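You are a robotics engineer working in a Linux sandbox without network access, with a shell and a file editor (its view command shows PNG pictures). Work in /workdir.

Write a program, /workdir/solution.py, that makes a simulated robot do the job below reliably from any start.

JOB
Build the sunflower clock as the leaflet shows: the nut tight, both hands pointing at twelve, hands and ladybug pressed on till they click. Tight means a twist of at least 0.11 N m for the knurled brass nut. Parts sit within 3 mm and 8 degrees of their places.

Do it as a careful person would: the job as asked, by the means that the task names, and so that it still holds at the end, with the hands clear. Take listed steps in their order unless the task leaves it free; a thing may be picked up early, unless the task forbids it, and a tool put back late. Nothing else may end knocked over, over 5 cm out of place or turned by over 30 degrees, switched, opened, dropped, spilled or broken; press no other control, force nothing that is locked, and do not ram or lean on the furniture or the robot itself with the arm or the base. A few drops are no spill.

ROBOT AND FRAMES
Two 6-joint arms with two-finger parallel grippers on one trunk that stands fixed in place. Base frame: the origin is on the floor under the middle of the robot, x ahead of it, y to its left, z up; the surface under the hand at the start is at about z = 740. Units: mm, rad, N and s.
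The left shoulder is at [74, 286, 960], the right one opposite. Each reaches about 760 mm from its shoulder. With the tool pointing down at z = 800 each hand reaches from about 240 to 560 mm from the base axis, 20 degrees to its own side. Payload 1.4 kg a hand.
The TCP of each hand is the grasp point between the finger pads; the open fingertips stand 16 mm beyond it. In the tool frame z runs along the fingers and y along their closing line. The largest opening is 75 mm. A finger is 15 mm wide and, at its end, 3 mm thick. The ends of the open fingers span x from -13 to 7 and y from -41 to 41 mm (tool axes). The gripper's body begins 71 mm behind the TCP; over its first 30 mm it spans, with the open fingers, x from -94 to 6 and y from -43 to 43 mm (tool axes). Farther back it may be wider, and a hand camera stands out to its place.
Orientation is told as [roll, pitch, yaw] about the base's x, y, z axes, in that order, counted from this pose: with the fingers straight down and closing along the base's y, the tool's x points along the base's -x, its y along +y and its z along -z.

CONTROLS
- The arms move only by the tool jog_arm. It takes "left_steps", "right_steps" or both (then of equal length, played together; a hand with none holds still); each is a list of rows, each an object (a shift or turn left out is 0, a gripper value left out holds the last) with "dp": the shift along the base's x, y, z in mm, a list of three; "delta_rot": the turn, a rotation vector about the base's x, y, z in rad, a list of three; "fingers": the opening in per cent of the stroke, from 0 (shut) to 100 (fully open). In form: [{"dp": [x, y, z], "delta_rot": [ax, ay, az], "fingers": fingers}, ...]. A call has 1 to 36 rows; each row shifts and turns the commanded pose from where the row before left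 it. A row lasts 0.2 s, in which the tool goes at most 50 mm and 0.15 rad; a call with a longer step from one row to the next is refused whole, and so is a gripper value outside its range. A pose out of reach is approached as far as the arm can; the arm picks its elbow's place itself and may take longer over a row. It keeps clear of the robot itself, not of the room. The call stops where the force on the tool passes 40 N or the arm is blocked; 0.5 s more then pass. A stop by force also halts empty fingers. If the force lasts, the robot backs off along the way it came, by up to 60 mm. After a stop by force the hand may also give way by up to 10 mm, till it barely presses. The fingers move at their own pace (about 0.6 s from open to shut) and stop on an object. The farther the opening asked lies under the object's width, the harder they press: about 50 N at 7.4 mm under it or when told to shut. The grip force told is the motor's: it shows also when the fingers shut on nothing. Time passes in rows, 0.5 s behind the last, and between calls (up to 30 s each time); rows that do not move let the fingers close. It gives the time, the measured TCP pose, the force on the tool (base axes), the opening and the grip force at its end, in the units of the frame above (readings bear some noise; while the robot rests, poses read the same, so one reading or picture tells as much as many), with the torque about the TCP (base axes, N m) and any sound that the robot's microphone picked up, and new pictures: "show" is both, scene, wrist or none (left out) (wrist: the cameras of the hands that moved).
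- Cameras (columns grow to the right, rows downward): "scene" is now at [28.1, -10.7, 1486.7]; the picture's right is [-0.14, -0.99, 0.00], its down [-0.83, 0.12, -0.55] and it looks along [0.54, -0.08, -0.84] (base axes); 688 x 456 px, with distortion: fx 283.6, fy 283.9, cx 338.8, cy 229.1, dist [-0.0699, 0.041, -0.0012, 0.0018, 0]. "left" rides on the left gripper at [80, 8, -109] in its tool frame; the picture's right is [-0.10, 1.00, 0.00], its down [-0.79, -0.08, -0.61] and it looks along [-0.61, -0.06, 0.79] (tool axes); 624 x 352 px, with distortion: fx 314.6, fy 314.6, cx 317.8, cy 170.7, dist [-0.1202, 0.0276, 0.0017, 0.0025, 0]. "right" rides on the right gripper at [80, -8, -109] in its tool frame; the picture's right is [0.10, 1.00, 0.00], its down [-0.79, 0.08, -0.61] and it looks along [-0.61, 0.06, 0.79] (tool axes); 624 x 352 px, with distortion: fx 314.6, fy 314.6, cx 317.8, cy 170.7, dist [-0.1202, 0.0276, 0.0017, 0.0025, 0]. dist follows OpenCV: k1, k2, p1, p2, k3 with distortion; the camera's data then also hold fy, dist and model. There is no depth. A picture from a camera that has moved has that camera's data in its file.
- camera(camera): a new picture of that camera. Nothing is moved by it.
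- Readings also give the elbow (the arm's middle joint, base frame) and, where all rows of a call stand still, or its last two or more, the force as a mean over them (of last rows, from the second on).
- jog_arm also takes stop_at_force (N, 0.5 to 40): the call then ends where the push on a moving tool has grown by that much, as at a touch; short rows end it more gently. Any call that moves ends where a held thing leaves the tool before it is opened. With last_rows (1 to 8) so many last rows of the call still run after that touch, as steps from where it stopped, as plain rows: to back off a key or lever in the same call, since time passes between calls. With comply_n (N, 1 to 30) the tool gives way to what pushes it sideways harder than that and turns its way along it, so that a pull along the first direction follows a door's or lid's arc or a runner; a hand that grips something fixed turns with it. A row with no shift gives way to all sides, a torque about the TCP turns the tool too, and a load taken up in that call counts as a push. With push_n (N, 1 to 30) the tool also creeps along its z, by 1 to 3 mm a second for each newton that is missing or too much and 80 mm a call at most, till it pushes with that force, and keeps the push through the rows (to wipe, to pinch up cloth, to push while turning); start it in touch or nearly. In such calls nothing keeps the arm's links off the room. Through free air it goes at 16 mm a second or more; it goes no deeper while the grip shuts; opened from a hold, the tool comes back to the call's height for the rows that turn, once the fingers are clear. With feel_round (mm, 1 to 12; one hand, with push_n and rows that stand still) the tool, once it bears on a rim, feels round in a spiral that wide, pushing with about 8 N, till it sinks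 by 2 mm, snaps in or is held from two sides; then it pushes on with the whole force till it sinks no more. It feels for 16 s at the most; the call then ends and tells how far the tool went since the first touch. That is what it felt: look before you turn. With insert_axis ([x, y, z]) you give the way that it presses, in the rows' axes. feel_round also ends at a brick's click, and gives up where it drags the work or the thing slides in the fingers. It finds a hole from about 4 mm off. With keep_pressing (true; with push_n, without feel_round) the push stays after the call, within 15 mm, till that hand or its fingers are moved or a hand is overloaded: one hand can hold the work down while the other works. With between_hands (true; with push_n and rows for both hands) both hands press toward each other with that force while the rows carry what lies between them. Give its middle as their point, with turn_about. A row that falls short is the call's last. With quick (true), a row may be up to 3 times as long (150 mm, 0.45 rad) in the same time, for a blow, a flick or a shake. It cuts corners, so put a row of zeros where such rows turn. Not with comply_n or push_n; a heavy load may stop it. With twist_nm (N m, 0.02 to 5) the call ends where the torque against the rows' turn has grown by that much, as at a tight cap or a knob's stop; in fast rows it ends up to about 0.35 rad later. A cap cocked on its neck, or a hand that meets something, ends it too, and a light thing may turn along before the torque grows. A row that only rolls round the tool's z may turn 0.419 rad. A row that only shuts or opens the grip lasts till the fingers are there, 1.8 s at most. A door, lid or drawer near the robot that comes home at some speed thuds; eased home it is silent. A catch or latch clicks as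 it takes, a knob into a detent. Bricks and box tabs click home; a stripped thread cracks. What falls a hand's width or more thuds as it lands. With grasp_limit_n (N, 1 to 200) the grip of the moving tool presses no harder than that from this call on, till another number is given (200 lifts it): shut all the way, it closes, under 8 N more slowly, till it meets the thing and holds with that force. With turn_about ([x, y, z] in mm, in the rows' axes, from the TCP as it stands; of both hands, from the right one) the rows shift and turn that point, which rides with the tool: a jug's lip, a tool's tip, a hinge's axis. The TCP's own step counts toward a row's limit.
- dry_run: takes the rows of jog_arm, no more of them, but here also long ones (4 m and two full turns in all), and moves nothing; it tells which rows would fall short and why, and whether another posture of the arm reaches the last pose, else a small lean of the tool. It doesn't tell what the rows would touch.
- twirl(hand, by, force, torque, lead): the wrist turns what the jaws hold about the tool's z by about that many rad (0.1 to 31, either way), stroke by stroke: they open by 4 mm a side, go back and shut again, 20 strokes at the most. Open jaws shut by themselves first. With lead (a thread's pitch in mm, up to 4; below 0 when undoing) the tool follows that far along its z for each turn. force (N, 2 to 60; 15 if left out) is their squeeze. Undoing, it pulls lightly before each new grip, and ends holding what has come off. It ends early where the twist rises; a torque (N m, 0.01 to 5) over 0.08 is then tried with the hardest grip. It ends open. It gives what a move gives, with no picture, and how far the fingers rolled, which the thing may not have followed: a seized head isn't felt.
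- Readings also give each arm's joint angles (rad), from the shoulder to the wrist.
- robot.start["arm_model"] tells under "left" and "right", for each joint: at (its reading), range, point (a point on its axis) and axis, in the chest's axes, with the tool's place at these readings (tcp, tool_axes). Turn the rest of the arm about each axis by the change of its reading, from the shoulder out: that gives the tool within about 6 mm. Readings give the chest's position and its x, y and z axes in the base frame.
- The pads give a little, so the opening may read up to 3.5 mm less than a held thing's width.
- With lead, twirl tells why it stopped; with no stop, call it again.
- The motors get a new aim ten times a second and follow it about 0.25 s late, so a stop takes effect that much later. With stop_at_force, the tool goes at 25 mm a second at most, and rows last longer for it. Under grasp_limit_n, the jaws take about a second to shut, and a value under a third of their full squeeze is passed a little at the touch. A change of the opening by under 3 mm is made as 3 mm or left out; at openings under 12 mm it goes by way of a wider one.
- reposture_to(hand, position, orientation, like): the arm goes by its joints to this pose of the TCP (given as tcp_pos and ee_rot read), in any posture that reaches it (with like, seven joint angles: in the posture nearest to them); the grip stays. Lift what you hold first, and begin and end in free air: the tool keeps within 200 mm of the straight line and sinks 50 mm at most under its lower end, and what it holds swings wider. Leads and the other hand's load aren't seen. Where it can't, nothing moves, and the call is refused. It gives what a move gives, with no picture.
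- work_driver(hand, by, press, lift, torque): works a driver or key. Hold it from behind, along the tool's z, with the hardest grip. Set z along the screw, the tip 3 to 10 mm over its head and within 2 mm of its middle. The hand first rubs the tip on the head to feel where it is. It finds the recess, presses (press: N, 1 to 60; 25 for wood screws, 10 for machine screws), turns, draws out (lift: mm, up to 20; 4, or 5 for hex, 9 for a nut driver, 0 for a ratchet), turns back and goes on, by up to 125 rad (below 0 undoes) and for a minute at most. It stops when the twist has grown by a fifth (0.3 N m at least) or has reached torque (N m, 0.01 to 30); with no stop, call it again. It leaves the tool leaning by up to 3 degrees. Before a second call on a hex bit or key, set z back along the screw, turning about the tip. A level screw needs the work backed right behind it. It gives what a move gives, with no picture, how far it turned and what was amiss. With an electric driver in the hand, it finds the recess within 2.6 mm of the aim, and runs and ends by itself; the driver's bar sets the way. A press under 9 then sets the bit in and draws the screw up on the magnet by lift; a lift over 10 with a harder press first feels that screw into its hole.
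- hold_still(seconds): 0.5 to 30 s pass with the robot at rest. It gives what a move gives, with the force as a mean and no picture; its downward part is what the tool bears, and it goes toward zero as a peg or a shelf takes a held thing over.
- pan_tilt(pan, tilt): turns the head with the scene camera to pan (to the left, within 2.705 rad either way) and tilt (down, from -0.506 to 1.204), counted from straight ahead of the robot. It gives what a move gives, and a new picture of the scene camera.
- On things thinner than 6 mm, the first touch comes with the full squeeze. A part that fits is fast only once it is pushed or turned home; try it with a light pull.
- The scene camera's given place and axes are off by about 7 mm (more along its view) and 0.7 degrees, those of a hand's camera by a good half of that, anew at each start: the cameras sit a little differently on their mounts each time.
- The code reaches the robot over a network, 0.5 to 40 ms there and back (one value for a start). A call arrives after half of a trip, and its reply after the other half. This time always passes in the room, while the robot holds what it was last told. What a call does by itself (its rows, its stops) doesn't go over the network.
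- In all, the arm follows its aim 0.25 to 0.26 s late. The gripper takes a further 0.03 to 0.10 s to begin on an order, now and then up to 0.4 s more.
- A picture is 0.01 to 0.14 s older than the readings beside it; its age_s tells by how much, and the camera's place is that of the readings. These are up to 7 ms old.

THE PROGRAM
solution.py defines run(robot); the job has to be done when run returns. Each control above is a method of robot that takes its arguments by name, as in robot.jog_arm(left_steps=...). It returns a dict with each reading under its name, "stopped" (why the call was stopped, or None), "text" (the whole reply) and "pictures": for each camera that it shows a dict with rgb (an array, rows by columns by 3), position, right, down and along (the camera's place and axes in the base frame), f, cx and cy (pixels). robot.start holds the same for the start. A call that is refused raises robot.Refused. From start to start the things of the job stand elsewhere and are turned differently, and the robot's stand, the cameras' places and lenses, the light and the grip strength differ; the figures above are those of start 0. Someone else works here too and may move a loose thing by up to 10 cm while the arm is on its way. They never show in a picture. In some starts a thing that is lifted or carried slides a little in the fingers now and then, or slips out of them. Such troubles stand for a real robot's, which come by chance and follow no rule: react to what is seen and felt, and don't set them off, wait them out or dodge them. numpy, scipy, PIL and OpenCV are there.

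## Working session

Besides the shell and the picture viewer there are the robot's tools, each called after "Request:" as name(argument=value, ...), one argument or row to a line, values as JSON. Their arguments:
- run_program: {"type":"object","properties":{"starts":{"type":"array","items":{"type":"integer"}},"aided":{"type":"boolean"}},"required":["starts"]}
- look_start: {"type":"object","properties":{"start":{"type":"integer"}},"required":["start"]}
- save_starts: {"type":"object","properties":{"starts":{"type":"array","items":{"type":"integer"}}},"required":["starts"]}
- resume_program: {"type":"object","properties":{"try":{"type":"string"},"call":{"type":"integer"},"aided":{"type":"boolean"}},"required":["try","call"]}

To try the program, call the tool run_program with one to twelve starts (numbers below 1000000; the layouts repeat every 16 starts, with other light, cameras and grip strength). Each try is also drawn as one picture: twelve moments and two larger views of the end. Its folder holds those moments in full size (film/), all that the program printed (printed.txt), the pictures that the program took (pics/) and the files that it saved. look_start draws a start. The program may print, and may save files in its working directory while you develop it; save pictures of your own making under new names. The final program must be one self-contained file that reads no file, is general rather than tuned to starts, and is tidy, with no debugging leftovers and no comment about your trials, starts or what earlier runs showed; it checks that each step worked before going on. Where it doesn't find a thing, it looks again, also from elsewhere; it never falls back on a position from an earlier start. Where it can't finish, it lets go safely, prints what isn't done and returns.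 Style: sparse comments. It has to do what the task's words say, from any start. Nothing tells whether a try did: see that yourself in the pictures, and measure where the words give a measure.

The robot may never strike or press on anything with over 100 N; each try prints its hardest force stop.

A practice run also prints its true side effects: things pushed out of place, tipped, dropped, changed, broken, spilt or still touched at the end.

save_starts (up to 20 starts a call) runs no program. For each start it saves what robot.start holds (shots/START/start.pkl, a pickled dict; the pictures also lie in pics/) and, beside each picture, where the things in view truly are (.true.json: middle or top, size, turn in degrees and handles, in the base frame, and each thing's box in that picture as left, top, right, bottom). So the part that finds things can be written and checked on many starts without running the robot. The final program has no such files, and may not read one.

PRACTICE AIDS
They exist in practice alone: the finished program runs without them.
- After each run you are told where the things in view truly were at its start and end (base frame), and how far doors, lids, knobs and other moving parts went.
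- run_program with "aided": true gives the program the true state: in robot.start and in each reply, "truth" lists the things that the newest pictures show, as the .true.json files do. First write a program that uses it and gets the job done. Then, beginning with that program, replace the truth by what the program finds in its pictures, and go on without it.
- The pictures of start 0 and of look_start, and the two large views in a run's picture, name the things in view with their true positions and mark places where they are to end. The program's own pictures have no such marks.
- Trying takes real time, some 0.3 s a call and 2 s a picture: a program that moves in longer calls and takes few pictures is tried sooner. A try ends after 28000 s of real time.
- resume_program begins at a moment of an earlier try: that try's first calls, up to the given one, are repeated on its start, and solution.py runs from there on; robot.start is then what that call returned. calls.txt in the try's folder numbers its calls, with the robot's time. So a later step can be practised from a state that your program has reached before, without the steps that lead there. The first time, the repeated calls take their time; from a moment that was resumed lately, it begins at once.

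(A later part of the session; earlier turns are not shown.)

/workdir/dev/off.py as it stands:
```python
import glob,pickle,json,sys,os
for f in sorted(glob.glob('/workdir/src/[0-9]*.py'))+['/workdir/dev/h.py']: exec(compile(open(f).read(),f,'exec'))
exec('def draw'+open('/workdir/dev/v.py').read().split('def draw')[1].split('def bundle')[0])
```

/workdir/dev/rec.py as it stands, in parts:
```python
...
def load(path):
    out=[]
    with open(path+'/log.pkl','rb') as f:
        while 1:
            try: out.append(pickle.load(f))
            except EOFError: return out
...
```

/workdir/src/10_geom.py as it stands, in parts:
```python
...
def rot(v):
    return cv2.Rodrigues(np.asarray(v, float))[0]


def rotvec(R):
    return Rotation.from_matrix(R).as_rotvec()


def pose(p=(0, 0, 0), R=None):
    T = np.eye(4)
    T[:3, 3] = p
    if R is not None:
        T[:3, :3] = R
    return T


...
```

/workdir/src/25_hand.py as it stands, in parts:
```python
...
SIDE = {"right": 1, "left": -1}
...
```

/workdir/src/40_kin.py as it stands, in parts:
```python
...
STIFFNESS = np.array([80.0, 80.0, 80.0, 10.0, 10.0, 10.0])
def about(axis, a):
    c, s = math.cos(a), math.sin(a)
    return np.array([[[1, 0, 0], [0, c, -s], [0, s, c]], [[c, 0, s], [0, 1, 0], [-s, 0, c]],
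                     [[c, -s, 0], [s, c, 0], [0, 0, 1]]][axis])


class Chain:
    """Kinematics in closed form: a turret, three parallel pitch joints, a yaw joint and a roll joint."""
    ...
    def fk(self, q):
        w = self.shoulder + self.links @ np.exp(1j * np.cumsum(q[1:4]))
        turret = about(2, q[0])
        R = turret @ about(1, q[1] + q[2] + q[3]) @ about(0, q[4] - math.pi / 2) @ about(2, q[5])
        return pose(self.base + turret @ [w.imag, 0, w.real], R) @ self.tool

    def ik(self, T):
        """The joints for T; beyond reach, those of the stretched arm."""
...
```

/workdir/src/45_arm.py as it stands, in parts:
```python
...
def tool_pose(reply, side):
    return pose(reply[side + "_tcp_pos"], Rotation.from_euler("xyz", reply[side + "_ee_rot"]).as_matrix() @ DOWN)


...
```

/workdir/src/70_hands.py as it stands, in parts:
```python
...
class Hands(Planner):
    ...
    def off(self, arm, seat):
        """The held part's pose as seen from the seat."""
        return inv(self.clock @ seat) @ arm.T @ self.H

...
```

```bash
cd /workdir && sed -e 's/  */ /g' -e 's/\[ /[/g' runs/022*/log.txt
```

```text
ask [0 0 0 0 0 0] moved [0 0 0 0 2 0] +[0 0 0 0 0 0] lead [1 -1 2 -1 0 1]
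ask [495 573 -348 -225 -12 493] moved [491 565 -345 -216 -12 491] +[2 0 -2 0 0 0] +[0 0 0 0 0 0] +[0 0 0 0 0 0] lead [3 7 1 -10 0 3]
ask [0 -60 70 -10 0 0] moved [0 -38 59 -9 0 0] +[0 2 0 0 0 0] +[0 0 0 0 0 0] +[0 0 0 0 0 0] lead [3 -17 12 -11 0 3]
ask [0 60 -70 10 0 0] moved [0 36 -52 0 0 0] +[0 -1 0 0 0 0] +[0 0 0 0 0 0] +[0 0 0 0 0 0] lead [3 8 -6 -1 0 3]
ask [0 0 40 0 0 0] moved [0 0 36 -5 -2 0] +[0 0 0 0 2 0] +[0 1 0 0 0 0] +[0 0 0 0 0 0] lead [3 7 -2 4 0 3]
ask [0 0 -40 0 0 0] moved [0 4 -36 2 -2 1] +[0 2 0 0 0 0] +[0 0 0 0 0 0] +[0 0 0 0 0 0] lead [3 1 -6 2 2 2]
ask [0 -40 0 0 0 0] moved [0 -18 -5 5 2 2] +[0 0 0 0 0 0] +[0 0 0 0 0 0] +[0 0 0 0 0 0] lead [3 -21 -1 -3 0 0]
ask [0 40 0 0 0 0] moved [0 5 3 -3 0 0] +[0 0 0 0 0 0] +[0 0 0 0 0 0] +[0 0 0 0 0 0] lead [3 14 -4 0 0 0]
ask [0 0 0 20 0 0] moved [0 4 0 14 -2 0] +[0 0 0 0 0 0] +[0 0 0 0 0 0] +[0 0 0 0 0 0] lead [3 10 -4 6 2 0]
ask [0 0 0 -20 0 0] moved [0 3 -3 -11 0 0] +[0 0 0 0 0 0] +[0 0 0 0 0 0] +[0 0 0 0 0 0] lead [3 7 -1 -3 2 0]
ask [0 0 0 0 20 0] moved [0 0 1 -7 16 -2] +[0 0 0 0 0 0] +[0 0 0 0 0 0] +[0 0 0 0 0 0] lead [3 7 -2 4 6 2]
ask [0 0 0 0 -20 0] moved [1 2 2 2 -14 0] +[0 -2 0 2 0 0] +[0 0 0 0 0 0] +[0 2 0 0 0 0] lead [2 5 -4 0 0 2]
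ask [20 0 0 0 0 0] moved [18 0 -2 -2 0 2] +[0 0 0 0 0 0] +[0 0 0 0 0 0] +[0 0 0 0 0 0] lead [4 5 -2 2 0 0]
ask [-20 0 0 0 0 0] moved [-11 0 2 3 0 0] +[0 0 0 0 0 0] +[0 0 -2 0 0 0] +[0 0 0 0 0 0] lead [-5 5 -2 -1 0 0]
ask [0 490 -900 410 0 0] moved [-2 457 -844 381 0 -2] +[0 -1 0 -2 0 0] +[0 0 0 0 0 0] +[0 1 -2 0 0 0] lead [-3 38 -55 30 0 2]
ask [0 -60 70 -10 0 0] moved [0 -6 17 17 0 0] +[0 0 0 0 0 0] +[0 0 0 0 0 0] +[0 0 0 0 0 0] lead [-3 -16 -2 3 0 2]
ask [0 60 -70 10 0 0] moved [-1 17 -50 4 0 0] +[0 0 0 -2 0 0] +[0 0 0 0 0 0] +[0 0 0 0 0 0] lead [-2 27 -22 11 0 2]
ask [0 0 40 0 0 0] moved [0 21 7 18 0 2] +[0 0 0 0 0 0] +[0 0 0 0 0 0] +[0 0 0 0 0 0] lead [-2 6 11 -7 0 0]
ask [0 0 -40 0 0 0] moved [-2 7 -21 -13 -2 -2] +[0 0 0 0 2 0] +[0 0 0 0 0 0] +[0 0 0 0 0 0] lead [0 -1 -8 6 0 2]
ask [0 -40 0 0 0 0] moved [2 -21 -16 11 0 0] +[0 0 0 0 0 0] +[0 0 0 0 0 0] +[0 0 0 0 0 0] lead [-2 -20 8 -5 0 2]
ask [0 40 0 0 0 0] moved [0 7 4 0 -2 0] +[-2 2 0 0 0 0] +[0 0 0 0 0 0] +[0 0 0 0 0 0] lead [0 11 4 -5 2 2]
ask [0 0 0 20 0 0] moved [2 8 0 19 0 0] +[-2 0 0 2 0 0] +[0 0 0 0 0 0] +[0 0 0 0 0 0] lead [0 3 4 -6 2 2]
ask [0 0 0 -20 0 0] moved [0 2 3 -21 0 -1] +[0 -2 0 -2 0 0] +[0 0 0 0 0 0] +[0 0 0 0 0 0] lead [0 3 1 -3 2 3]
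ask [0 0 0 0 20 0] moved [0 0 2 -5 16 0] +[0 0 0 0 0 0] +[0 0 0 0 0 0] +[0 0 1 0 0 0] lead [0 3 -2 2 6 3]
ask [0 0 0 0 -20 0] moved [0 4 -19 12 -7 1] +[0 0 0 0 0 -1] +[0 0 0 0 0 0] +[0 0 0 0 0 0] lead [0 -1 17 -10 -7 3]
ask [20 0 0 0 0 0] moved [14 5 -17 11 -4 3] +[0 0 0 0 0 0] +[0 0 0 0 0 0] +[0 0 0 0 0 0] lead [6 -6 34 -21 -3 0]
ask [-20 0 0 0 0 0] moved [-9 -2 21 -13 0 -2] +[0 0 0 0 0 0] +[0 0 0 0 0 0] +[0 0 0 2 0 0] lead [-5 -4 13 -10 -3 2]
```

```bash
cd /workdir && cat > dev/j2.py <<'E'
exec(open('/workdir/dev/off.py').read())
d=glob.glob('/workdir/runs/%s*'%sys.argv[1])[0];L=[x for x in rec.load(d) if x[2]!='note'];a,b=int(sys.argv[2]),int(sys.argv[3])
st=L[0][4];C={s:Chain(st['arm_model'][s],np.array(st['chest position'])) for s in SIDE};aim={s:tool_pose(st,s) for s in SIDE}
def jac(c,q):
    T=c.fk(q);return np.array([np.r_[(c.fk(q+d)-T)[:3,3]/1e3,rotvec(c.fk(q+d)[:3,:3]@T[:3,:3].T)] for d in np.eye(6)*1e-4])/1e-4
acc=[]
for i,(n,tag,name,kw,o) in enumerate(L[1:],1):
  for s in SIDE:
    rows=kw.get(s+'_steps')
    if not rows: continue
    for r in rows: aim[s]=pose(aim[s][:3,3]+r.get('dp',0),rot(r.get('delta_rot',[0,0,0]))@aim[s][:3,:3])
    c=C[s];q=c.ik(tool_pose(o,s));w=np.r_[o.get(s+'_mean force',o[s+'_contact_force']),o[s+'_moment']];lead=-jac(c,q)@w/STIFFNESS
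    if any(rows): acc=[]
    acc.append((q,lead))
    if a<=n<=b and (i+1==len(L) or any(L[i+1][3].get(s+'_steps',[1]))):
        q,lead=np.mean(acc,0);T=c.fk(q+lead);R=about(2,-q[0])
        print(n,'elb %.2f'%q[2],'lead by force',lead*1e3,'by rows',(c.ik(aim[s])-q)*1e3,'resid',R@(T-aim[s])[:3,3],R@rotvec(T[:3,:3]@aim[s][:3,:3].T)*1e3)
E
python dev/j2.py 022 1 200 | sed -e 's/  */ /g' -e 's/\[ /[/g'
```

```text
Traceback (most recent call last):
  File "/workdir/dev/j2.py", line 2, in <module>
    d=glob.glob('/workdir/runs/%s*'%sys.argv[1])[0];L=[x for x in rec.load(d) if x[2]!='note'];a,b=int(sys.argv[2]),int(sys.argv[3])
                                                                  ~~~~~~~~^^^
  File "/workdir/dev/rec.py", line 16, in load
    with open(path+'/log.pkl','rb') as f:
         ~~~~^^^^^^^^^^^^^^^^^^^^^^
FileNotFoundError: [Errno 2] No such file or directory: '/workdir/runs/022_start4/log.pkl'
```

```bash
cd /workdir && ls && ls src dev && wc -l src/* && cat build.sh && cat src/10_geom.py
```

```text
build.sh
dev
pics
runs
shots
solution.py
src
start0
view
dev:
__pycache__
back.pkl
cal4.pkl
crop.py
dialT.pkl
e1.py
e2.py
e3.py
h.py
hand.pkl
j.py
j2.py
lib0.py
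mont.py
off.py
rec.py
sh.py
sheet.py
sweep.pkl
t1.py
t10.py
t11.py
t12.py
t13.py
t14.py
t15.py
t16.py
t17.py
t18.py
t19.py
t2.py
t3.py
t4.py
t5.py
t6.py
t7.py
t8.py
t9.py
v.py
x.py
z.py

src:
10_geom.py
20_vision.py
25_hand.py
30_parts.py
35_find.py
40_kin.py
45_arm.py
50_bench.py
60_plan.py
70_hands.py
80_job.py
  111 src/10_geom.py
  293 src/20_vision.py
   32 src/25_hand.py
  136 src/30_parts.py
  114 src/35_find.py
   63 src/40_kin.py
  179 src/45_arm.py
  226 src/50_bench.py
  194 src/60_plan.py
  327 src/70_hands.py
   96 src/80_job.py
 1771 total
#!/bin/sh
# usage: build.sh [dev file to append]; without one, the final program
cd /workdir
if [ -n "$1" ]; then cat src/[0-9]*.py $1 > solution.py; else cat src/[0-9]*.py | grep -v '#D$' > solution.py; fi
import cmath
import functools
import itertools
import math

import cv2
import numpy as np
from scipy.optimize import least_squares, linear_sum_assignment
from scipy.spatial import ConvexHull
from scipy.spatial.transform import Rotation

TABLE = 740.0
DOWN = np.diag([-1.0, 1.0, -1.0])
UP = np.array([0.0, 0.0, 1.0])
HERE = np.eye(4)


# ---------------------------------------------------------------- geometry

def rot(v):
    return cv2.Rodrigues(np.asarray(v, float))[0]


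def rotvec(R):
    return Rotation.from_matrix(R).as_rotvec()


def pose(p=(0, 0, 0), R=None):
    T = np.eye(4)
    T[:3, 3] = p
    if R is not None:
        T[:3, :3] = R
    return T


def flat(x, y, z, yaw=0.0):
    return pose((x, y, z), rot([0, 0, yaw]))


def raised(T, h):
    return pose(T[:3, 3] + UP * h, T[:3, :3])


def levelled(T, z):
    return flat(T[0, 3], T[1, 3], z, heading(T))


def inv(T):
    return pose(-T[:3, :3].T @ T[:3, 3], T[:3, :3].T)


def apply(T, P):
    return np.asarray(P, float) @ T[:3, :3].T + T[:3, 3]


def twist(x):
    return pose(x[:3], rot(x[3:]))


def untwist(T):
    return np.r_[T[:3, 3], rotvec(T[:3, :3])]


def heading(T):
    return math.atan2(T[1, 0], T[0, 0])


def lean(T):
    return math.acos(min(1.0, max(-1.0, T[2, 2])))


def wrap(a):
    return (a + math.pi) % (2 * math.pi) - math.pi


def norm(v):
    return float(np.linalg.norm(v))


def unit(v):
    return v / (np.linalg.norm(v, axis=-1, keepdims=True) + 1e-12)


def circle(r, n=24, at=(0, 0)):
    a = np.arange(n) * 2 * math.pi / n
    return np.c_[np.cos(a), np.sin(a)] * r + at


def rect(x0, x1, y0, y1):
    return np.array([[x0, y0], [x1, y0], [x1, y1], [x0, y1]], float)


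def turned(outline, a):
    return outline @ rot([0, 0, a])[:2, :2].T


def inset(outline, d):
    e = unit(np.roll(outline, -1, 0) - outline)
    n1 = np.c_[-e[:, 1], e[:, 0]]
    n0 = np.roll(n1, 1, 0)
    return outline + d * (n0 + n1) / (1 + (n0 * n1).sum(1))[:, None]


def ring(outline, z):
    return np.c_[outline, np.full(len(outline), float(z))]


def prism(outline, z0, z1, bevel=0.0):
    if not bevel:
        return [ring(outline, z0), ring(outline, z1)]
    return [ring(outline, z0), ring(outline, z1 - bevel), ring(inset(outline, bevel), z1)]
```

```bash
cd /workdir && cat src/30_parts.py && cat src/40_kin.py
```

```text
# ---------------------------------------------------------------- the kit
# Each part's origin is on its underside, under its hole; x points to twelve or to its tip.

DECK, PEG_TOP, PEG_RING, BUG_PIN = 16.0, 27.0, 68.0, -172.0
RAIL, DIAL_STAND = 18.0, 24.0


def mirrored(half):
    half = np.array(half, float)
    return np.vstack([half * [1, -1], half[::-1]])


def keyed(half, cut):
    return np.array([[-half, -half], [half, -half], [half, half - cut], [half - cut, half], [-half, half]])


def rod(radius, z0, z1, bevel=0.0, x=0.0, n=16):
    return prism(circle(radius, n, (x, 0)), z0, z1, bevel)


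def back_shape():
    boards = [circle(86.2, 48), rect(-183.4, -80, -10.4, 10.4), rect(-155.4, -134.6, -29.3, 29.3)]
    pegs = [turned(rect(-7, 7, -3, 3) + [PEG_RING, 0], k * math.pi / 6) for k in range(12)]
    pegs += [rect(-4.1, 4.1, -4.1, 4.1) + [-145, y] for y in (19, -19)]
    return Shape([("green", prism(b, 0, DECK, 0.4)) for b in boards]
                 + [("wood", prism(p, DECK, PEG_TOP, 0.9)) for p in pegs]
                 + [("pin", rod(2.6, DECK, 37, 0.6, 44, 10)), ("pin", rod(3, DECK, 23.5, 0.6, BUG_PIN, 12))])


def movement_shape():
    return Shape([("black", prism(keyed(28.2, 14.1), 0, 22, 1)), ("pin", rod(5.05, 22, 46.9, 0.8)),
                  ("white", rod(3.2, 46.9, 56.4, 0.4)), ("pin", rod(1.7, 56.4, 64.6, 0.6, n=10))])


def petal_shape(colour):
    half = [(-11.9, 7.9), (5, 11.8), (16.7, 15.6), (26.4, 16.5), (37.1, 13.4), (47.5, 7), (54.4, 1.6)]
    return Shape([(colour, prism(mirrored(half), 0, 13.8, 1.8))],
                 [(colour, ring(rect(-7.25, 7.25, -3.2, 3.2), 13.8), "hole")])


def leaf_shape():
    half = [(-10.1, 8), (3.9, 11.5), (17.7, 17), (28, 18.1), (39.7, 14.5), (50.9, 7.5), (58.2, 1.7)]
    return Shape([("leaf", prism(mirrored(half), 0, 14, 1.8))],
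                 [("leaf", ring(rect(-4.35, 4.35, -4.35, 4.35), 14), "hole")])


def dial_shape():
    return Shape([("brown", rod(78.2, 0, 5, 0.5, n=48)), ("brown", rod(20.5, 5, 14.7, n=24))],
                 [("brown", ring(circle(5.5, 16), 14.7), "hole")])


def nut_shape(foot):
    return Shape([("brass", rod(12.85, foot, 8.5, 0.5, n=24))], [("brass", ring(circle(5.1, 16), 8.5), "hole")], 1.2)


def hand_shape(colour, hub, hole, blade):
    return Shape([(colour, rod(hub, 0, 8.5, n=24)), (colour, prism(mirrored(blade), 0, 1.5))],
                 [(colour, ring(circle(hole, 12), 8.5), "hole")], 1.2)


def ladybug_shape():
    dome = [ring(circle(10.6 * math.cos(a)), 7.8 + 8.6 * math.sin(a)) for a in (0, 0.35, 0.7, 1.05, 1.35)]
    head = [ring(circle(4.4 * math.cos(a), 12, (9.8, 0)), 5 + 4.4 * math.sin(a)) for a in (-1.2, -0.6, 0, 0.6, 1.2)]
    return Shape([("red", [ring(circle(10.6), 0)] + dome), ("black", head)], step=1.2)


def rack_shape():
    rails = [prism(rect(x - 2.7, x + 2.7, -58.5, 58.5), 7.7, RAIL) for x in (0, 33.3)]
    return Shape([("wood", p) for p in [prism(rect(-19.5, 78.3, -60.7, 60.7), 0, 7.7)] + rails])


SHAPES = {
    "back": back_shape(), "movement": movement_shape(), "orange petal": petal_shape("orange"),
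    "yellow petal": petal_shape("yellow"), "leaf": leaf_shape(), "dial": dial_shape(), "nut": nut_shape(0),
    "hour hand": hand_shape("white", 7.9, 2.95, [(7, 2.65), (29, 5.4), (43, 0.95)]),
    "minute hand": hand_shape("red", 7.6, 1.7, [(7, 2.5), (45.2, 3.65), (66.5, 0.7)]),
    "ladybug": ladybug_shape(), "rack": rack_shape(),
}
# On the dial the nut's side mirrors the brown, and only its top shows.
NUT_TOP = nut_shape(7.7)
STAND = Shape([("wood", rod(58, 0, DIAL_STAND))])
LEAFLET = Shape([("white", [ring(rect(0, 220, -215, 215), 0), ring(rect(110, 115, -215, 215), 280)])], step=100)
ON_RACK = {"nut": flat(0, -44, RAIL), "hour hand": flat(0, 0, RAIL), "minute hand": flat(0, 42, RAIL)}


def petal_seat(hour):
    return flat(0, 0, 0, -hour * math.pi / 6) @ flat(PEG_RING, 0, DECK)


# The leaflet's steps: each kind with its seats on the back.
SEATS = {
    "movement": [flat(0, 0, 8)],
    "orange petal": [petal_seat(h) for h in range(12) if h % 3 == 0],
    "yellow petal": [petal_seat(h) for h in range(12) if h % 3],
    "leaf": [flat(-145, 19 * s, DECK, s * math.pi / 2) for s in (1, -1)],
    "dial": [flat(0, 0, 31)],
    "nut": [flat(0, 0, 46.8)],
    "hour hand": [flat(0, 0, 56.6)],
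    "minute hand": [flat(0, 0, 65.8)],
    "ladybug": [flat(BUG_PIN, 0, DECK)],
}

# Heights at which a part that is off its mark comes to stand on its way down.
LEDGES = {
    "movement": [DECK], "orange petal": [PEG_TOP], "yellow petal": [PEG_TOP], "leaf": [PEG_TOP],
    "dial": [72.6, 64.4, 54.9, 37], "nut": [72.6, 64.4], "hour hand": [72.6, 64.4], "minute hand": [72.6],
    "ladybug": [23.5],
}
TIGHTEST = {"dial": 54.9, "nut": 64.4}
THREAD_START = 53.9
SNAPS = ("hour hand", "minute hand", "ladybug")

ENDS, SIDES = (0, math.pi), (math.pi / 2, -math.pi / 2)
ANY = tuple(k * math.pi / 6 for k in range(12))
ALONG = tuple(a + b for a in ENDS for b in (0, 0.55, -0.55))


def holds(yaws, x, z, width):
    """For each heading to take a part by: where the fingertips go (along x, above the underside) and its width there."""
    return dict.fromkeys(yaws, (x, z, width))


PETAL_HOLDS = {**holds(ENDS, 25, 2.5, 33), **holds(SIDES, 21.25, 2.5, 66.3)}
HOLDS = {
    "movement": holds(ANY[::3], 0, 10.5, 56.4), "orange petal": PETAL_HOLDS, "yellow petal": PETAL_HOLDS,
    "leaf": {**holds(ENDS, 26, 2.5, 36), **holds(SIDES, 24.05, 2.5, 68.3)}, "dial": holds(ANY, 0, 7, 41.5),
    "nut": holds(ANY, 0, 2.5, 25.7), "hour hand": holds(ALONG, 0, 2, 15.8), "minute hand": holds(ALONG, 0, 2, 15.5),
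    "ladybug": holds(ALONG, 0, 1.5, 21),
}
# Where a fingertip draws a part: so much nearer than its middle, and so high.
PRESS_AT = {
    "movement": (18, 22), "orange petal": (0, 13.8), "yellow petal": (0, 13.8), "leaf": (0, 14), "dial": (50, 5),
    "nut": (0, 8.5), "hour hand": (0, 8.5), "minute hand": (0, 8.5), "ladybug": (-2, 16),
}


# ---------------------------------------------------------------- the arms

JOINTS = [0, 1, 3, 4, 5, 6]
STIFFNESS = np.array([80.0, 80.0, 80.0, 10.0, 10.0, 10.0])


def about(axis, a):
    c, s = math.cos(a), math.sin(a)
    return np.array([[[1, 0, 0], [0, c, -s], [0, s, c]], [[c, 0, s], [0, 1, 0], [-s, 0, c]],
                     [[c, -s, 0], [s, c, 0], [0, 0, 1]]][axis])


class Chain:
    """Kinematics in closed form: a turret, three parallel pitch joints, a yaw joint and a roll joint."""

    def __init__(self, model, chest):
        # The left arm counts its turret, yaw and roll the other way round.
        sign, middle = np.array([1, 0, 0, 0, 1, 1]) * (model["axis"][0][2] - 1) + 1, np.eye(6)[4] * math.pi / 2
        q, *stops = (np.c_[model["at"], model["range"]][JOINTS].T - middle) * sign + middle
        self.low, self.high = np.sort(stops, axis=0)
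        P, roll = np.array(model["point"])[JOINTS] + chest, unit(np.array(model["axis"][-1]))
        self.base = P[0] * [1, 1, 0]
        wrist = P[5] + roll * (roll @ (P[4] - P[5]))
        plane = (np.vstack([P[1:4], wrist]) - self.base) @ about(2, q[0])
        spots = plane[:, 2] + 1j * plane[:, 0]
        self.shoulder = spots[0]
        self.links = np.diff(spots) * np.exp(-1j * np.cumsum(q[1:4]))
        self.tool = np.eye(4)
        axes = Rotation.from_matrix(np.array(model["tool_axes"]).T).as_matrix()
        self.tool = inv(self.fk(q)) @ pose(np.array(model["tcp"]) + chest, axes)
        self.flange = inv(self.tool)

    def fk(self, q):
        w = self.shoulder + self.links @ np.exp(1j * np.cumsum(q[1:4]))
        turret = about(2, q[0])
        R = turret @ about(1, q[1] + q[2] + q[3]) @ about(0, q[4] - math.pi / 2) @ about(2, q[5])
        return pose(self.base + turret @ [w.imag, 0, w.real], R) @ self.tool

    def ik(self, T):
        """The joints for T; beyond reach, those of the stretched arm."""
        W = T @ self.flange
        x, y, z = W[:3, 3] - self.base
        turret = math.atan2(y, x)
        R = about(2, -turret) @ W[:3, :3]
        pitch = math.atan2(R[0, 2], R[2, 2]) % (2 * math.pi)
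        upper, fore, hand = self.links
        d = z + 1j * math.hypot(x, y) - self.shoulder - hand * cmath.exp(1j * pitch)
        cosine = (abs(d) ** 2 - abs(upper) ** 2 - abs(fore) ** 2) / (2 * abs(upper) * abs(fore))
        elbow = math.acos(min(1.0, max(-1.0, cosine))) - cmath.phase(fore / upper)
        lift = cmath.phase(d / (upper + fore * cmath.exp(1j * elbow)))
        yaw = math.pi / 2 - math.asin(min(1.0, max(-1.0, R[1, 2])))
        return np.array([turret, lift, elbow, pitch - lift - elbow, yaw, math.atan2(R[1, 0], R[1, 1])])

    def flex(self, q, force):
        """How far the motors' aim must lead for the tool to push with this force."""
        p = self.fk(q)[:3, 3]
        return np.array([(self.fk(q + d)[:3, 3] - p) @ force for d in np.eye(6) * 1e-3]) / STIFFNESS

    def slack(self, q):
        """How far q is from the joints' stops and from the stretched arm."""
        return min((q - self.low).min(), (self.high - q).min(), (q[2] - 0.45) / 3)
```

```bash
cd /workdir && cat src/45_arm.py
```

```text
LEVER = np.array([420.0, 420.0, 300.0, 240.0, 170.0, 60.0])
WRIST = np.array([0, 0, 0, 1, 1, 1])


class Trouble(Exception):
    """A step went wrong and has to be begun anew."""


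def tool_pose(reply, side):
    return pose(reply[side + "_tcp_pos"], Rotation.from_euler("xyz", reply[side + "_ee_rot"]).as_matrix() @ DOWN)


def stance(p, yaw, pitch=0.0):
    return pose(p, about(2, yaw) @ about(1, pitch) @ DOWN)


class Arm:
    """Poses are true ones; q is what the motors read, and lead how far their aim runs ahead of that."""

    def __init__(self, robot, side):
        self.robot, self.side = robot, side
        self.chain = Chain(robot.start["arm_model"][side], np.array(robot.start["chest position"]))
        self.offset, self.lead, self.way = np.zeros(6), np.zeros(6), np.zeros(6)
        self.friction = np.array([4.0, 13.0, 5.0, 3.5, 4.0, 4.0]) * 1e-3
        self.play, self.lag, self.pushing, self.heard = 0.003, 0.0, 0.0, ""
        self.parked = self.calibrated = False
        self.q = self.chain.ik(tool_pose(robot.start, side))
        self.take(robot.start)
        self.mount = self.find_mount(robot.start["pictures"][side])

    def find_mount(self, pic):
        view = View(pic)
        given = inv(view.T) @ tool_pose(self.reply, self.side)
        hand = [(gripper(self.side, round(self.width, 1)), HERE)]
        found = fit(view, hand, given, [6, 4, 6, 0.005, 0.005, 0.005], reaches=(30, 25, 15, 10, 8, 5, 3, 2))
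        return inv(found.T if found.good(0.4, 60) else given)

    def take(self, reply):
        q = self.chain.ik(tool_pose(reply, self.side))
        self.lag = float(np.clip(self.lag + (q[0] - self.q[0]) / self.play, -1, 1))
        self.reply, self.q, self.width = reply, q, reply[self.side + "_width"]
        self.heard += str(reply.get("heard", ""))

    @property
    def joints(self):
        return self.q + self.offset - np.eye(6)[0] * self.play * self.lag

    @property
    def T(self):
        return self.chain.fk(self.joints)

    def bearing(self, p):
        return math.atan2(p[1] - self.chain.base[1], p[0] - self.chain.base[0])

    def points(self, opening):
        return gripper_points(self.side, float(min(75, math.ceil(opening))))

    def slack(self, T, opening=40):
        """How freely the arm takes the pose T; below zero it can't, or meets the plate that it stands on."""
        q = self.chain.ik(T) - self.offset
        slack = self.chain.slack(q)
        if slack > 0 and T[0, 3] < 345:
            P = np.vstack([apply(U, self.points(opening)) for U in (T, self.chain.fk(q))])
            if ((P[:, 0] < 168) & (P[:, 2] < 854) & (np.abs(P[:, 1]) < 490)).any():
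                return -1.0
        return slack

    def view(self):
        view = View(self.reply["pictures"][self.side], self.T @ self.mount)
        view.hand = [(gripper(self.side, round(self.width, 1)), inv(self.mount))]
        return view

    def jog(self, rows, show=False, **options):
        self.parked = False
        self.take(self.robot.jog_arm(**{self.side + "_steps": rows}, show="wrist" if show else "none", **options))
        why = self.reply["stopped"] or next((key for key in self.reply if "out of reach" in key), None)
        if why:
            self.lead, self.way, self.pushing = np.zeros(6), np.zeros(6), 0.0
        return why

    def grip(self, opening, show=False):
        self.jog([{"fingers": min(100.0, opening / 0.75)}] + [{}] * show, show)

    def follow(self, path, opening=None, show=False, free=True, push=0.0, **options):
        """Runs through true joint angles, a row each, leading every joint by its friction and the push down.

        Gives why it was stopped; in free air a stop is trouble."""
        q0, way0 = self.q, self.way
        steps = np.diff(np.vstack([self.joints, path]), axis=0)
        aim = self.chain.fk(q0 + self.lead)
        rows, way, lag, pushes = [], np.zeros(6), self.lag, np.broadcast_to(push, len(path))
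        total = np.abs(steps.sum(0)) * LEVER
        for k, goal in enumerate(path):
            ahead = steps[k:k + 3].sum(0)
            way = np.where((np.abs(ahead) * LEVER > 0.3) | ((way == 0) & (total > 0.15)), np.sign(ahead), way)
            lag = way[0] or lag
            wanted = goal - self.offset + np.eye(6)[0] * self.play * lag
            lead = way * self.friction + (self.chain.flex(goal, -UP * pushes[k]) if pushes[k] else 0)
            T = self.chain.fk(np.clip(wanted + lead, self.chain.low, self.chain.high))
            n = math.ceil(max(norm(T[:3, 3] - aim[:3, 3]) / 49, norm(rotvec(T[:3, :3] @ aim[:3, :3].T)) / 0.148, 1))
            for left in range(n, 0, -1):
                dp = ((T[:3, 3] - aim[:3, 3]) / left).round(1)
                turn = (rotvec(T[:3, :3] @ aim[:3, :3].T) / left).round(4)
                aim = pose(aim[:3, 3] + dp, rot(turn) @ aim[:3, :3])
                rows.append({"dp": dp.tolist(), "delta_rot": turn.tolist()})
        if opening is not None:
            rows[0]["fingers"] = min(100.0, opening / 0.75)
        rows += [{}] * show
        for k in range(0, len(rows), 36):
            why = self.jog(rows[k:k + 36], show and k + 36 >= len(rows), **options)
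            if why and free:
                raise Trouble("the %s arm was stopped: %s" % (self.side, why))
            if why:
                return why
        self.lead = self.chain.ik(aim) - self.q
        moved = (self.q - q0) * way > 0.002
        if free and not self.pushing:
            clear = moved & (way * way0 < 0) & ((self.q - q0) * way > 2 * self.friction)
            self.friction += 0.15 * clear * np.clip((wanted - self.q) * way, -0.01, 0.01)
            self.friction = np.clip(self.friction, 0.001, 0.06)
        if free:
            most = 1.5 * self.friction + 0.003
            self.lead = np.where(moved, way * self.friction, np.clip(self.lead, -most, most))
        self.way, self.pushing = np.where(moved, way, 0), pushes[-1]
        return None

    def straight(self, A, B, step=25.0):
        shift, turn = B[:3, 3] - A[:3, 3], rotvec(B[:3, :3] @ A[:3, :3].T)
        n = math.ceil(max(norm(shift) / step, norm(turn) / 0.1))
        return [self.chain.ik(pose(A[:3, 3] + shift * s, rot(turn * s) @ A[:3, :3])) for s in np.arange(1, n + 1) / max(n, 1)]

    def arc(self, A, B):
        """From A to B by way of the joints, without sinking under the straight line."""
        a, b = self.chain.ik(A), self.chain.ik(B)
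        n = math.ceil(max(np.abs(b - a).max() / 0.135, abs(b[0] - a[0] - b[5] + a[5]) / 0.135,
                          (np.abs(b - a) * LEVER)[[0, 2]].max() / 42, norm(B[:3, 3] - A[:3, 3]) / 42, 1))
        path = []
        for s in np.arange(1, n + 1) / n:
            q = a + (b - a) * s
            P = self.chain.fk(q)
            P[2, 3] = A[2, 3] + (B[2, 3] - A[2, 3]) * s
            level = self.chain.ik(P)
            path.append(level if self.chain.slack(level - self.offset) > 0 else q)
        return path

    def glide(self, path, **options):
        """Follows a path and eases into its end."""
        path = [self.joints] + path
        return self.follow(path[1:-1] + [0.3 * path[max(-2, -len(path))] + 0.7 * path[-1], path[-1]], **options)

    def line(self, T, step=25.0, **options):
        return self.glide(self.straight(self.T, T, step), **options)

    def trimmed(self, H, goal):
        """Joints that bring what is held at H to the goal's place and heading, with the turret and elbow at rest."""
        def miss(q):
            E = inv(goal) @ self.chain.fk(q) @ H
            return np.r_[E[:3, 3], heading(E)]

        q, moves = self.joints, np.eye(6)[[1, 3, 4, 5]]
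        for _ in range(3):
            J = np.array([miss(q + 1e-4 * d) - miss(q) for d in moves]).T / 1e-4
            q = q - np.linalg.solve(J, miss(q)) @ moves
        return q

    def set_wrist(self, q, within):
        for _ in range(3):
            error = (q - self.joints) * WRIST
            if np.abs(error * LEVER).max() < within:
                return
            error *= np.abs(error * LEVER) > within / 2
            self.follow([self.joints + error * 0.7, self.joints + error])

    def bear(self, T, force, rows=4, **options):
        """Stays at the pose T, in touch, and changes the push down."""
        pushes = np.r_[np.linspace(self.pushing, force, rows + 1)[1:], force]
        return self.follow([self.chain.ik(T)] * len(pushes), free=False, push=pushes, **options)
```

```bash
cd /workdir && cat src/50_bench.py && cat src/80_job.py
```

```text
# ---------------------------------------------------------------- what lies where

BENCH = (190, 800, -740, 700)
TURNS = {"movement": ANY[::3], "orange petal": ENDS, "yellow petal": ENDS, "leaf": ENDS, "rack": ENDS}


class Thing:
    def __init__(self, kind, T, racked=False):
        self.kind, self.T, self.racked, self.pulls = kind, T, racked, 0

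    @property
    def shape(self):
        return SHAPES[self.kind]

    @property
    def middle(self):
        return apply(self.T, self.shape.middle)


def stand_off(T, distance=75.0):
    return T @ pose((-0.15 * distance, 0, -distance))


class Bench:
    """The table as far as it is known, and the moves that serve to know it."""

    def __init__(self, robot):
        self.robot = robot
        self.arms = [Arm(robot, "right"), Arm(robot, "left")]
        self.clock = self.rack = self.held = self.H = None
        self.built = [(SHAPES["back"], HERE)]
        self.open = {kind: list(seats) for kind, seats in SEATS.items()}
        self.loose, self.fixtures, self.ground = [], {}, None
        self.skew = np.zeros(3)

    def obstacles(self, without=None):
        things = [(s, self.clock @ T) for s, T in self.built] if self.clock is not None else []
        things += [(SHAPES["rack"], self.rack)] if self.rack is not None else []
        return things + list(self.fixtures.items()) + [(t.shape, t.T) for t in self.loose if t is not without]

    def travel(self, arm, T, opening=None, show=False):
        """To the pose T, as low as clears everything."""
        for other in self.arms:
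            if other is not arm:
                self.park(other)
        self.cross(arm, T, opening, show)

    def cross(self, arm, T, opening=None, show=False):
        points = arm.points(max(arm.width, opening or 0))
        if self.held:
            points = np.vstack([points, apply(self.H, self.held.shape.points[::3])])
        A, things = arm.T, self.obstacles(self.held)

        def clear(q):
            U = arm.chain.fk(q)
            P = apply(U, points)
            return P[:, 2].min() > TABLE + 12 and arm.slack(U, arm.width) > -1 and gap(P, things) > 11

        for z in np.r_[np.arange(min(A[2, 3], T[2, 3]), 900, 10), 900]:
            a, b = raised(A, max(0, z - A[2, 3])), raised(T, max(0, z - T[2, 3]))
            over = [arm.chain.ik(a)] + arm.arc(a, b)
            if all(clear(p + (q - p) * s) for p, q in zip(over, over[1:]) for s in (0, 0.33, 0.67)):
                break
        rise = arm.straight(A, a, 30)
        if rise and opening is not None:
            arm.follow(rise)
            rise = []
        arm.glide(rise + over[1:] + arm.straight(b, T, 30), opening=opening, show=show)

    def park(self, arm):
        if not arm.parked:
            turn = -1.25 * SIDE[arm.side]
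            self.cross(arm, stance(arm.chain.base + [240 * math.cos(turn), 240 * math.sin(turn), 950], turn))
            arm.parked = True

    def on_rack(self):
        return [(SHAPES["rack"], HERE)] + [(t.shape, ON_RACK[t.kind]) for t in self.loose if t.racked]

    def set_rack(self, T):
        self.rack = T
        for thing in self.loose:
            if thing.racked:
                thing.T = T @ ON_RACK[thing.kind]

    def is_built(self, kind, T):
        middle = apply(inv(self.clock) @ T, SHAPES[kind].middle)
        return any(s is SHAPES[kind] and norm((apply(U, s.middle) - middle)[:2]) < 25 for s, U in self.built)

    def survey(self):
        """Finds the clock and the loose parts from above, with the arms out of the way."""
        for arm in self.arms:
            self.park(arm)
        if self.ground is None:
            self.loose = [Thing(kind, HERE, True) for kind in ON_RACK]
        wanted = {kind: len(seats) for kind, seats in self.open.items() if kind not in ON_RACK}
        found, clock, rack = [], None, None
        for pan in (0.0, -0.45, 0.45):
            view = View(self.robot.pan_tilt(pan=pan, tilt=1.05)["pictures"]["scene"])
            view.T[:3, 3] += self.skew
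            for T in spot(view, self.built, TABLE, BENCH, least=0.5):
                if self.clock is not None and norm((self.clock - T)[:2, 3]) < 15:
                    view.T[:2, 3] += (self.clock - T)[:2, 3]
                    T = self.clock
                self.clock = clock = T if clock is None else clock
            if clock is None:
                continue
            if rack is None:
                rack = next(iter(spot(view, self.on_rack(), TABLE, BENCH, least=0.6)), None)
            if LEAFLET not in self.fixtures and (foot := find_leaflet(view)) is not None:
                self.fixtures[LEAFLET] = foot
            for kind, n in wanted.items():
                z = next((t.T[2, 3] for t in self.loose if t.kind == kind), TABLE + DIAL_STAND * (kind == "dial"))
                for T in spot(view, [(SHAPES[kind], HERE)], z, BENCH, n + 2, least=0.6) if n else ():
                    thing = Thing(kind, T)
                    if wanted[kind] and not self.is_built(kind, T) and all(norm(t.middle - thing.middle) > 22 for t in found):
                        found.append(thing)
                        wanted[kind] -= 1
            if not any(wanted.values()) and (rack is not None or self.rack is not None):
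                break
        if clock is None:
            raise Trouble("the clock's back is not to be seen")
        if rack is None and self.rack is None:
            raise Trouble("the rack is not to be seen")
        self.loose = found + [t for t in self.loose if t.kind in ON_RACK]
        self.set_rack(self.rack if rack is None else rack)
        if self.ground is None:
            self.ground = np.vstack([apply(T, s.corners)[:, :2] for s, T in self.obstacles() if s is not LEAFLET])
            self.fixtures.update({STAND: levelled(t.T, TABLE) for t in found if t.kind == "dial"})
        log("survey", wanted, [(t.kind[:3], t.T[:2, 3].round()) for t in found if t.kind in ("ladybug", "dial")])  #D

    def eyeing(self, arm, target, yaw, pitch, distance):
        """The tool's pose that has target in the clear part of its picture."""
        T = stance((0, 0, 0), arm.bearing(target) + yaw, pitch)
        T[:3, 3] = target - T[:3, :3] @ (np.array([-0.49, 0, 0.87]) * distance + arm.mount[:3, 3])
        return T

    def calibrate(self, arm):
        """Learns how far each joint is off its reading, from several views of the clock."""
        first = not any(a.calibrated for a in self.arms)
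        start, seen = self.clock, []
        sigma = np.r_[[0.03] * 6, (10, 10, 0.1) if first else (2, 2, 0.01)]

        def misfit(x):
            clock = inv(levelled(start, TABLE) @ flat(x[6], x[7], 0, x[8]))
            each = [untwist(clock @ arm.chain.fk(q + x[:6]) @ T) / [1.5, 1.5, 0.8, 0.004, 0.004, 0.004] for q, T in seen]
            return np.r_[np.concatenate(each), x / sigma]

        for yaw, pitch in ((-0.9, -0.2), (0, -0.55), (0, 0.1), (0.9, -0.2)):
            poses = (self.eyeing(arm, levelled(self.clock, TABLE)[:3, 3], yaw * -SIDE[arm.side] * k, pitch - more, d)
                     for k, more, d in ((1, 0, 255), (0.8, 0.2, 280), (0.7, 0.4, 310), (0.6, 0.55, 350), (0.5, 0.7, 380)))
            T = next((T for T in poses if arm.slack(T, 75) > 0.02 and T[2, 3] > 835), None)
            if T is None:
                continue
            self.travel(arm, T, show=True)
            view = arm.view()
            found = self.clock_in(view, [20, 20, 20, 0.1, 0.1, 0.1], (30, 20, 14, 10, 8, 5, 3, 2, 2))
            if found is not None:
                seen.append((arm.joints - arm.offset, arm.mount @ inv(view.T) @ found))
                x = least_squares(misfit, np.zeros(9), x_scale=sigma).x
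                log(" cal", untwist(inv(self.clock) @ found) * DEG, x * 1e3)  #D
                arm.offset, self.clock = x[:6], levelled(start, TABLE) @ flat(x[6], x[7], 0, x[8])
        if len(seen) < 2:
            raise Trouble("the %s hand's camera doesn't find the clock" % arm.side)
        arm.calibrated = True
        shift = (self.clock - start)[:3, 3] * [1, 1, 0]
        if first and norm(shift) < 30:
            self.skew = shift
            for T in [t.T for t in self.loose] + list(self.fixtures.values()) + [self.rack]:
                T[:3, 3] += shift

    def clock_in(self, view, sigma, reaches, others=()):
        found = refine(view, self.built, self.clock, sigma, others, reaches)
        if not found.good(0.5, 40):
            for T in spot(view, self.built, TABLE, around(self.clock, 130), least=0.4):
                again = refine(view, self.built, T, np.maximum(sigma, [8, 8, 3, 0, 0, 0.1]), others, (20, 14, 8, 5, 3, 2, 2))
                found = max(found, again, key=lambda f: f.share)
        log("   clock %.2f %d" % (found.share, found.count), untwist(inv(self.clock) @ found.T) * DEG)  #D
        return found.T if found.good(0.36, 30) else None

    def pin_down(self, view, thing, T, turns=(0,), reaches=(10, 7, 5, 3, 2, 2), sigma=None):
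        """The best fit of a thing near the pose T."""
        mid, others = pose(thing.shape.middle), [(s, U) for s, U in self.obstacles(thing) if norm((U - T)[:2, 3]) < 220]
        if sigma is None:
            firm = thing.kind in SNAPS or thing.kind == "nut"
            sigma = [4, 4, 3, 0.1, 0.1, 0.15] if lean(T) > 0.06 else [6, 6, 0.3 if firm else 2, 0.01, 0.01, 0.2]
        fits = [refine(view, [(thing.shape, HERE)], T @ mid @ flat(0, 0, 0, a) @ inv(mid), sigma, others, reaches) for a in turns]
        found = max(fits, key=lambda f: f.share)
        if thing.kind == "dial":
            found.T, lead = dial_heading(view, found.T)
            found.share *= lead > 0.04
            log("   dial lead %.2f" % lead)  #D
        log("   %s %s %d" % (thing.kind, " ".join("%.2f" % f.share for f in fits), found.count), untwist(inv(T) @ found.T) * DEG)  #D
        return found

    def rescan(self, view, target):
        """Brings the things near the target up to date; tells whether the target was among them."""
        box, seen = around(pose(target.middle), 115), False
        if target.racked:
            for T in spot(view, self.on_rack(), TABLE, around(self.rack, 130), least=0.4):
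                mid = pose(SHAPES["rack"].middle)
                fits = [refine(view, self.on_rack(), T @ mid @ flat(0, 0, 0, a) @ inv(mid), [6, 6, 2, 0.01, 0.01, 0.2],
                               reaches=(14, 10, 7, 5, 3, 2, 2)) for a in ENDS]
                found = max(fits, key=lambda f: f.share)
                log("   rack", [round(f.share, 2) for f in fits], untwist(inv(self.rack) @ found.T) * DEG)  #D
                if found.good(0.4, 60):
                    self.set_rack(found.T)
        for kind in SEATS:
            mine = [t for t in self.loose if t.kind == kind and not t.racked and norm(t.middle - target.middle) < 200]
            if not mine or (kind == "dial" and mine[0] is not target):
                continue
            z = TABLE + DIAL_STAND * (kind == "dial" and mine[0].T[2, 3] > TABLE + 12)
            poses = [T for T in spot(view, [(SHAPES[kind], HERE)], z, box, len(mine) + 1) if not self.is_built(kind, T)]
            cost = np.array([[norm(apply(T, t.shape.middle) - t.middle) for T in poses] for t in mine])
            for i, j in zip(*linear_sum_assignment(np.sqrt(cost))):
                thing = mine[i]
                if cost[i, j] < (150 if thing is target else 25):
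                    found = self.pin_down(view, thing, poses[j], TURNS.get(kind, (0,)) if thing is target else (0,))
                    if found.good(0.45, 12):
                        thing.T, seen = found.T, seen or thing is target
        if not seen:
            found = self.pin_down(view, target, target.T, TURNS.get(target.kind, (0,)))
            seen = found.good(0.55, 15)
            target.T = found.T if seen else target.T
        return seen


# ---------------------------------------------------------------- the job

class Job(Hands):
    def __init__(self, robot):
        super().__init__(robot)
        self.threaded, self.slides, self.way = False, 0, None

    def ready(self, arm):
        """Whether the arm was calibrated already; it is afterwards."""
        return arm.calibrated or bool(self.calibrate(arm))

    def hard_to_reach(self, kind, seat):
        """Whether the clock should come nearer; once the dial is on, it can't be taken any more."""
        if kind == "dial":
            seats = [(k, s) for k in self.open for s in self.open[k]]
            return any(max(self.puts(k, s, self.clock, []).values(), default=-9) < -0.2 for k, s in seats)
        movable = not self.open["movement"] and self.open["dial"]
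        return movable and max(self.puts(kind, seat, self.clock, self.obstacles()).values(), default=-9) < -0.5

    def advance(self, kind):
        """One move toward having a part of this kind in its seat."""
        if kind == "nut" and self.threaded:
            puts = self.puts(kind, None, self.clock, [])
            arm, pitch, _ = max(puts, key=lambda way: puts[way] + 0.2 * (not way[0].parked))
            if self.ready(arm):
                low, high = self.stroke(arm, pitch, self.clock)
                self.travel(arm, flat(*apply(self.clock, (0, 0, 85)), (low + high) / 2) @ hold(kind, pitch, 0), 42)
                self.screw(arm, pitch)
                self.built.append((NUT_TOP, self.open[kind].pop()))
            return
        thing, seat, way, T = self.plan(kind)
        log("PLAN", kind, thing.T[:2, 3], way and (way[0].side, way[1], round(way[2], 2)), "seat", seat[:2, 3], "via", None if T is None else T[:2, 3])  #D
        if self.slides < 3 and self.hard_to_reach(kind, seat) and (better := self.better_place()):
            log("SLIDE", untwist(inv(self.clock) @ better[1]) * DEG)  #D
            if self.ready(better[0][0]):
                self.slides += 1
                self.slide(*better)
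            return
        ease = self.takes(thing, thing.T, [way])[way] if way else -5
        if ease < -0.35 and thing.pulls < 3:
            score, arm, G, shift = self.pull(thing)
            if score > ease + 0.1:
                log("DRAW", arm.side, shift)  #D
                if self.ready(arm):
                    thing.pulls += 1
                    self.draw(thing, arm, G, shift)
                return
        if way is None:
            raise Trouble("the %s can't be brought to its seat" % kind)
        arm = way[0]
        if self.ready(arm) and self.take(thing, way):
            if T is not None:
                self.put_down(arm, T)
            elif kind == "nut":
                low, high = self.stroke(arm, way[1], self.clock)
                yaw = np.clip(arm.bearing(self.clock[:3, 3]), low + 0.2, high - 0.2) - way[2]
                self.insert(arm, seat @ flat(0, 0, 0, yaw - heading(self.clock)), THREAD_START - seat[2, 3])
                self.threaded = True
                self.let_go(arm, 20)
            else:
                self.install(arm, seat)

    def recover(self):
        raise Trouble("no recovery")

    def work(self):
        if self.ground is None:
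            self.survey()
            self.calibrate(min(self.arms, key=lambda arm: norm(self.clock[:3, 3] - arm.chain.base) + 100 * (arm.side == "left")))
        for kind in SEATS:
            moves = troubles = 0
            while self.open[kind]:
                snapshot(self)  #D
                moves += 1
                if moves > 8 + 5 * len(SEATS[kind]):
                    raise Trouble("the %s doesn't get done" % kind)
                try:
                    self.advance(kind)
                except Trouble as trouble:
                    troubles += 1
                    log("TROUBLE", trouble)  #D
                    if troubles > 4 + len(SEATS[kind]):
                        raise
                    self.recover()
        for arm in self.arms:
            self.park(arm)


def run(robot):
    job = Job(robot)
    try:
        job.work()
    except Trouble as trouble:
        print("Not done: %s (%s)." % (", ".join(kind for kind in SEATS if job.open[kind]), trouble))
```

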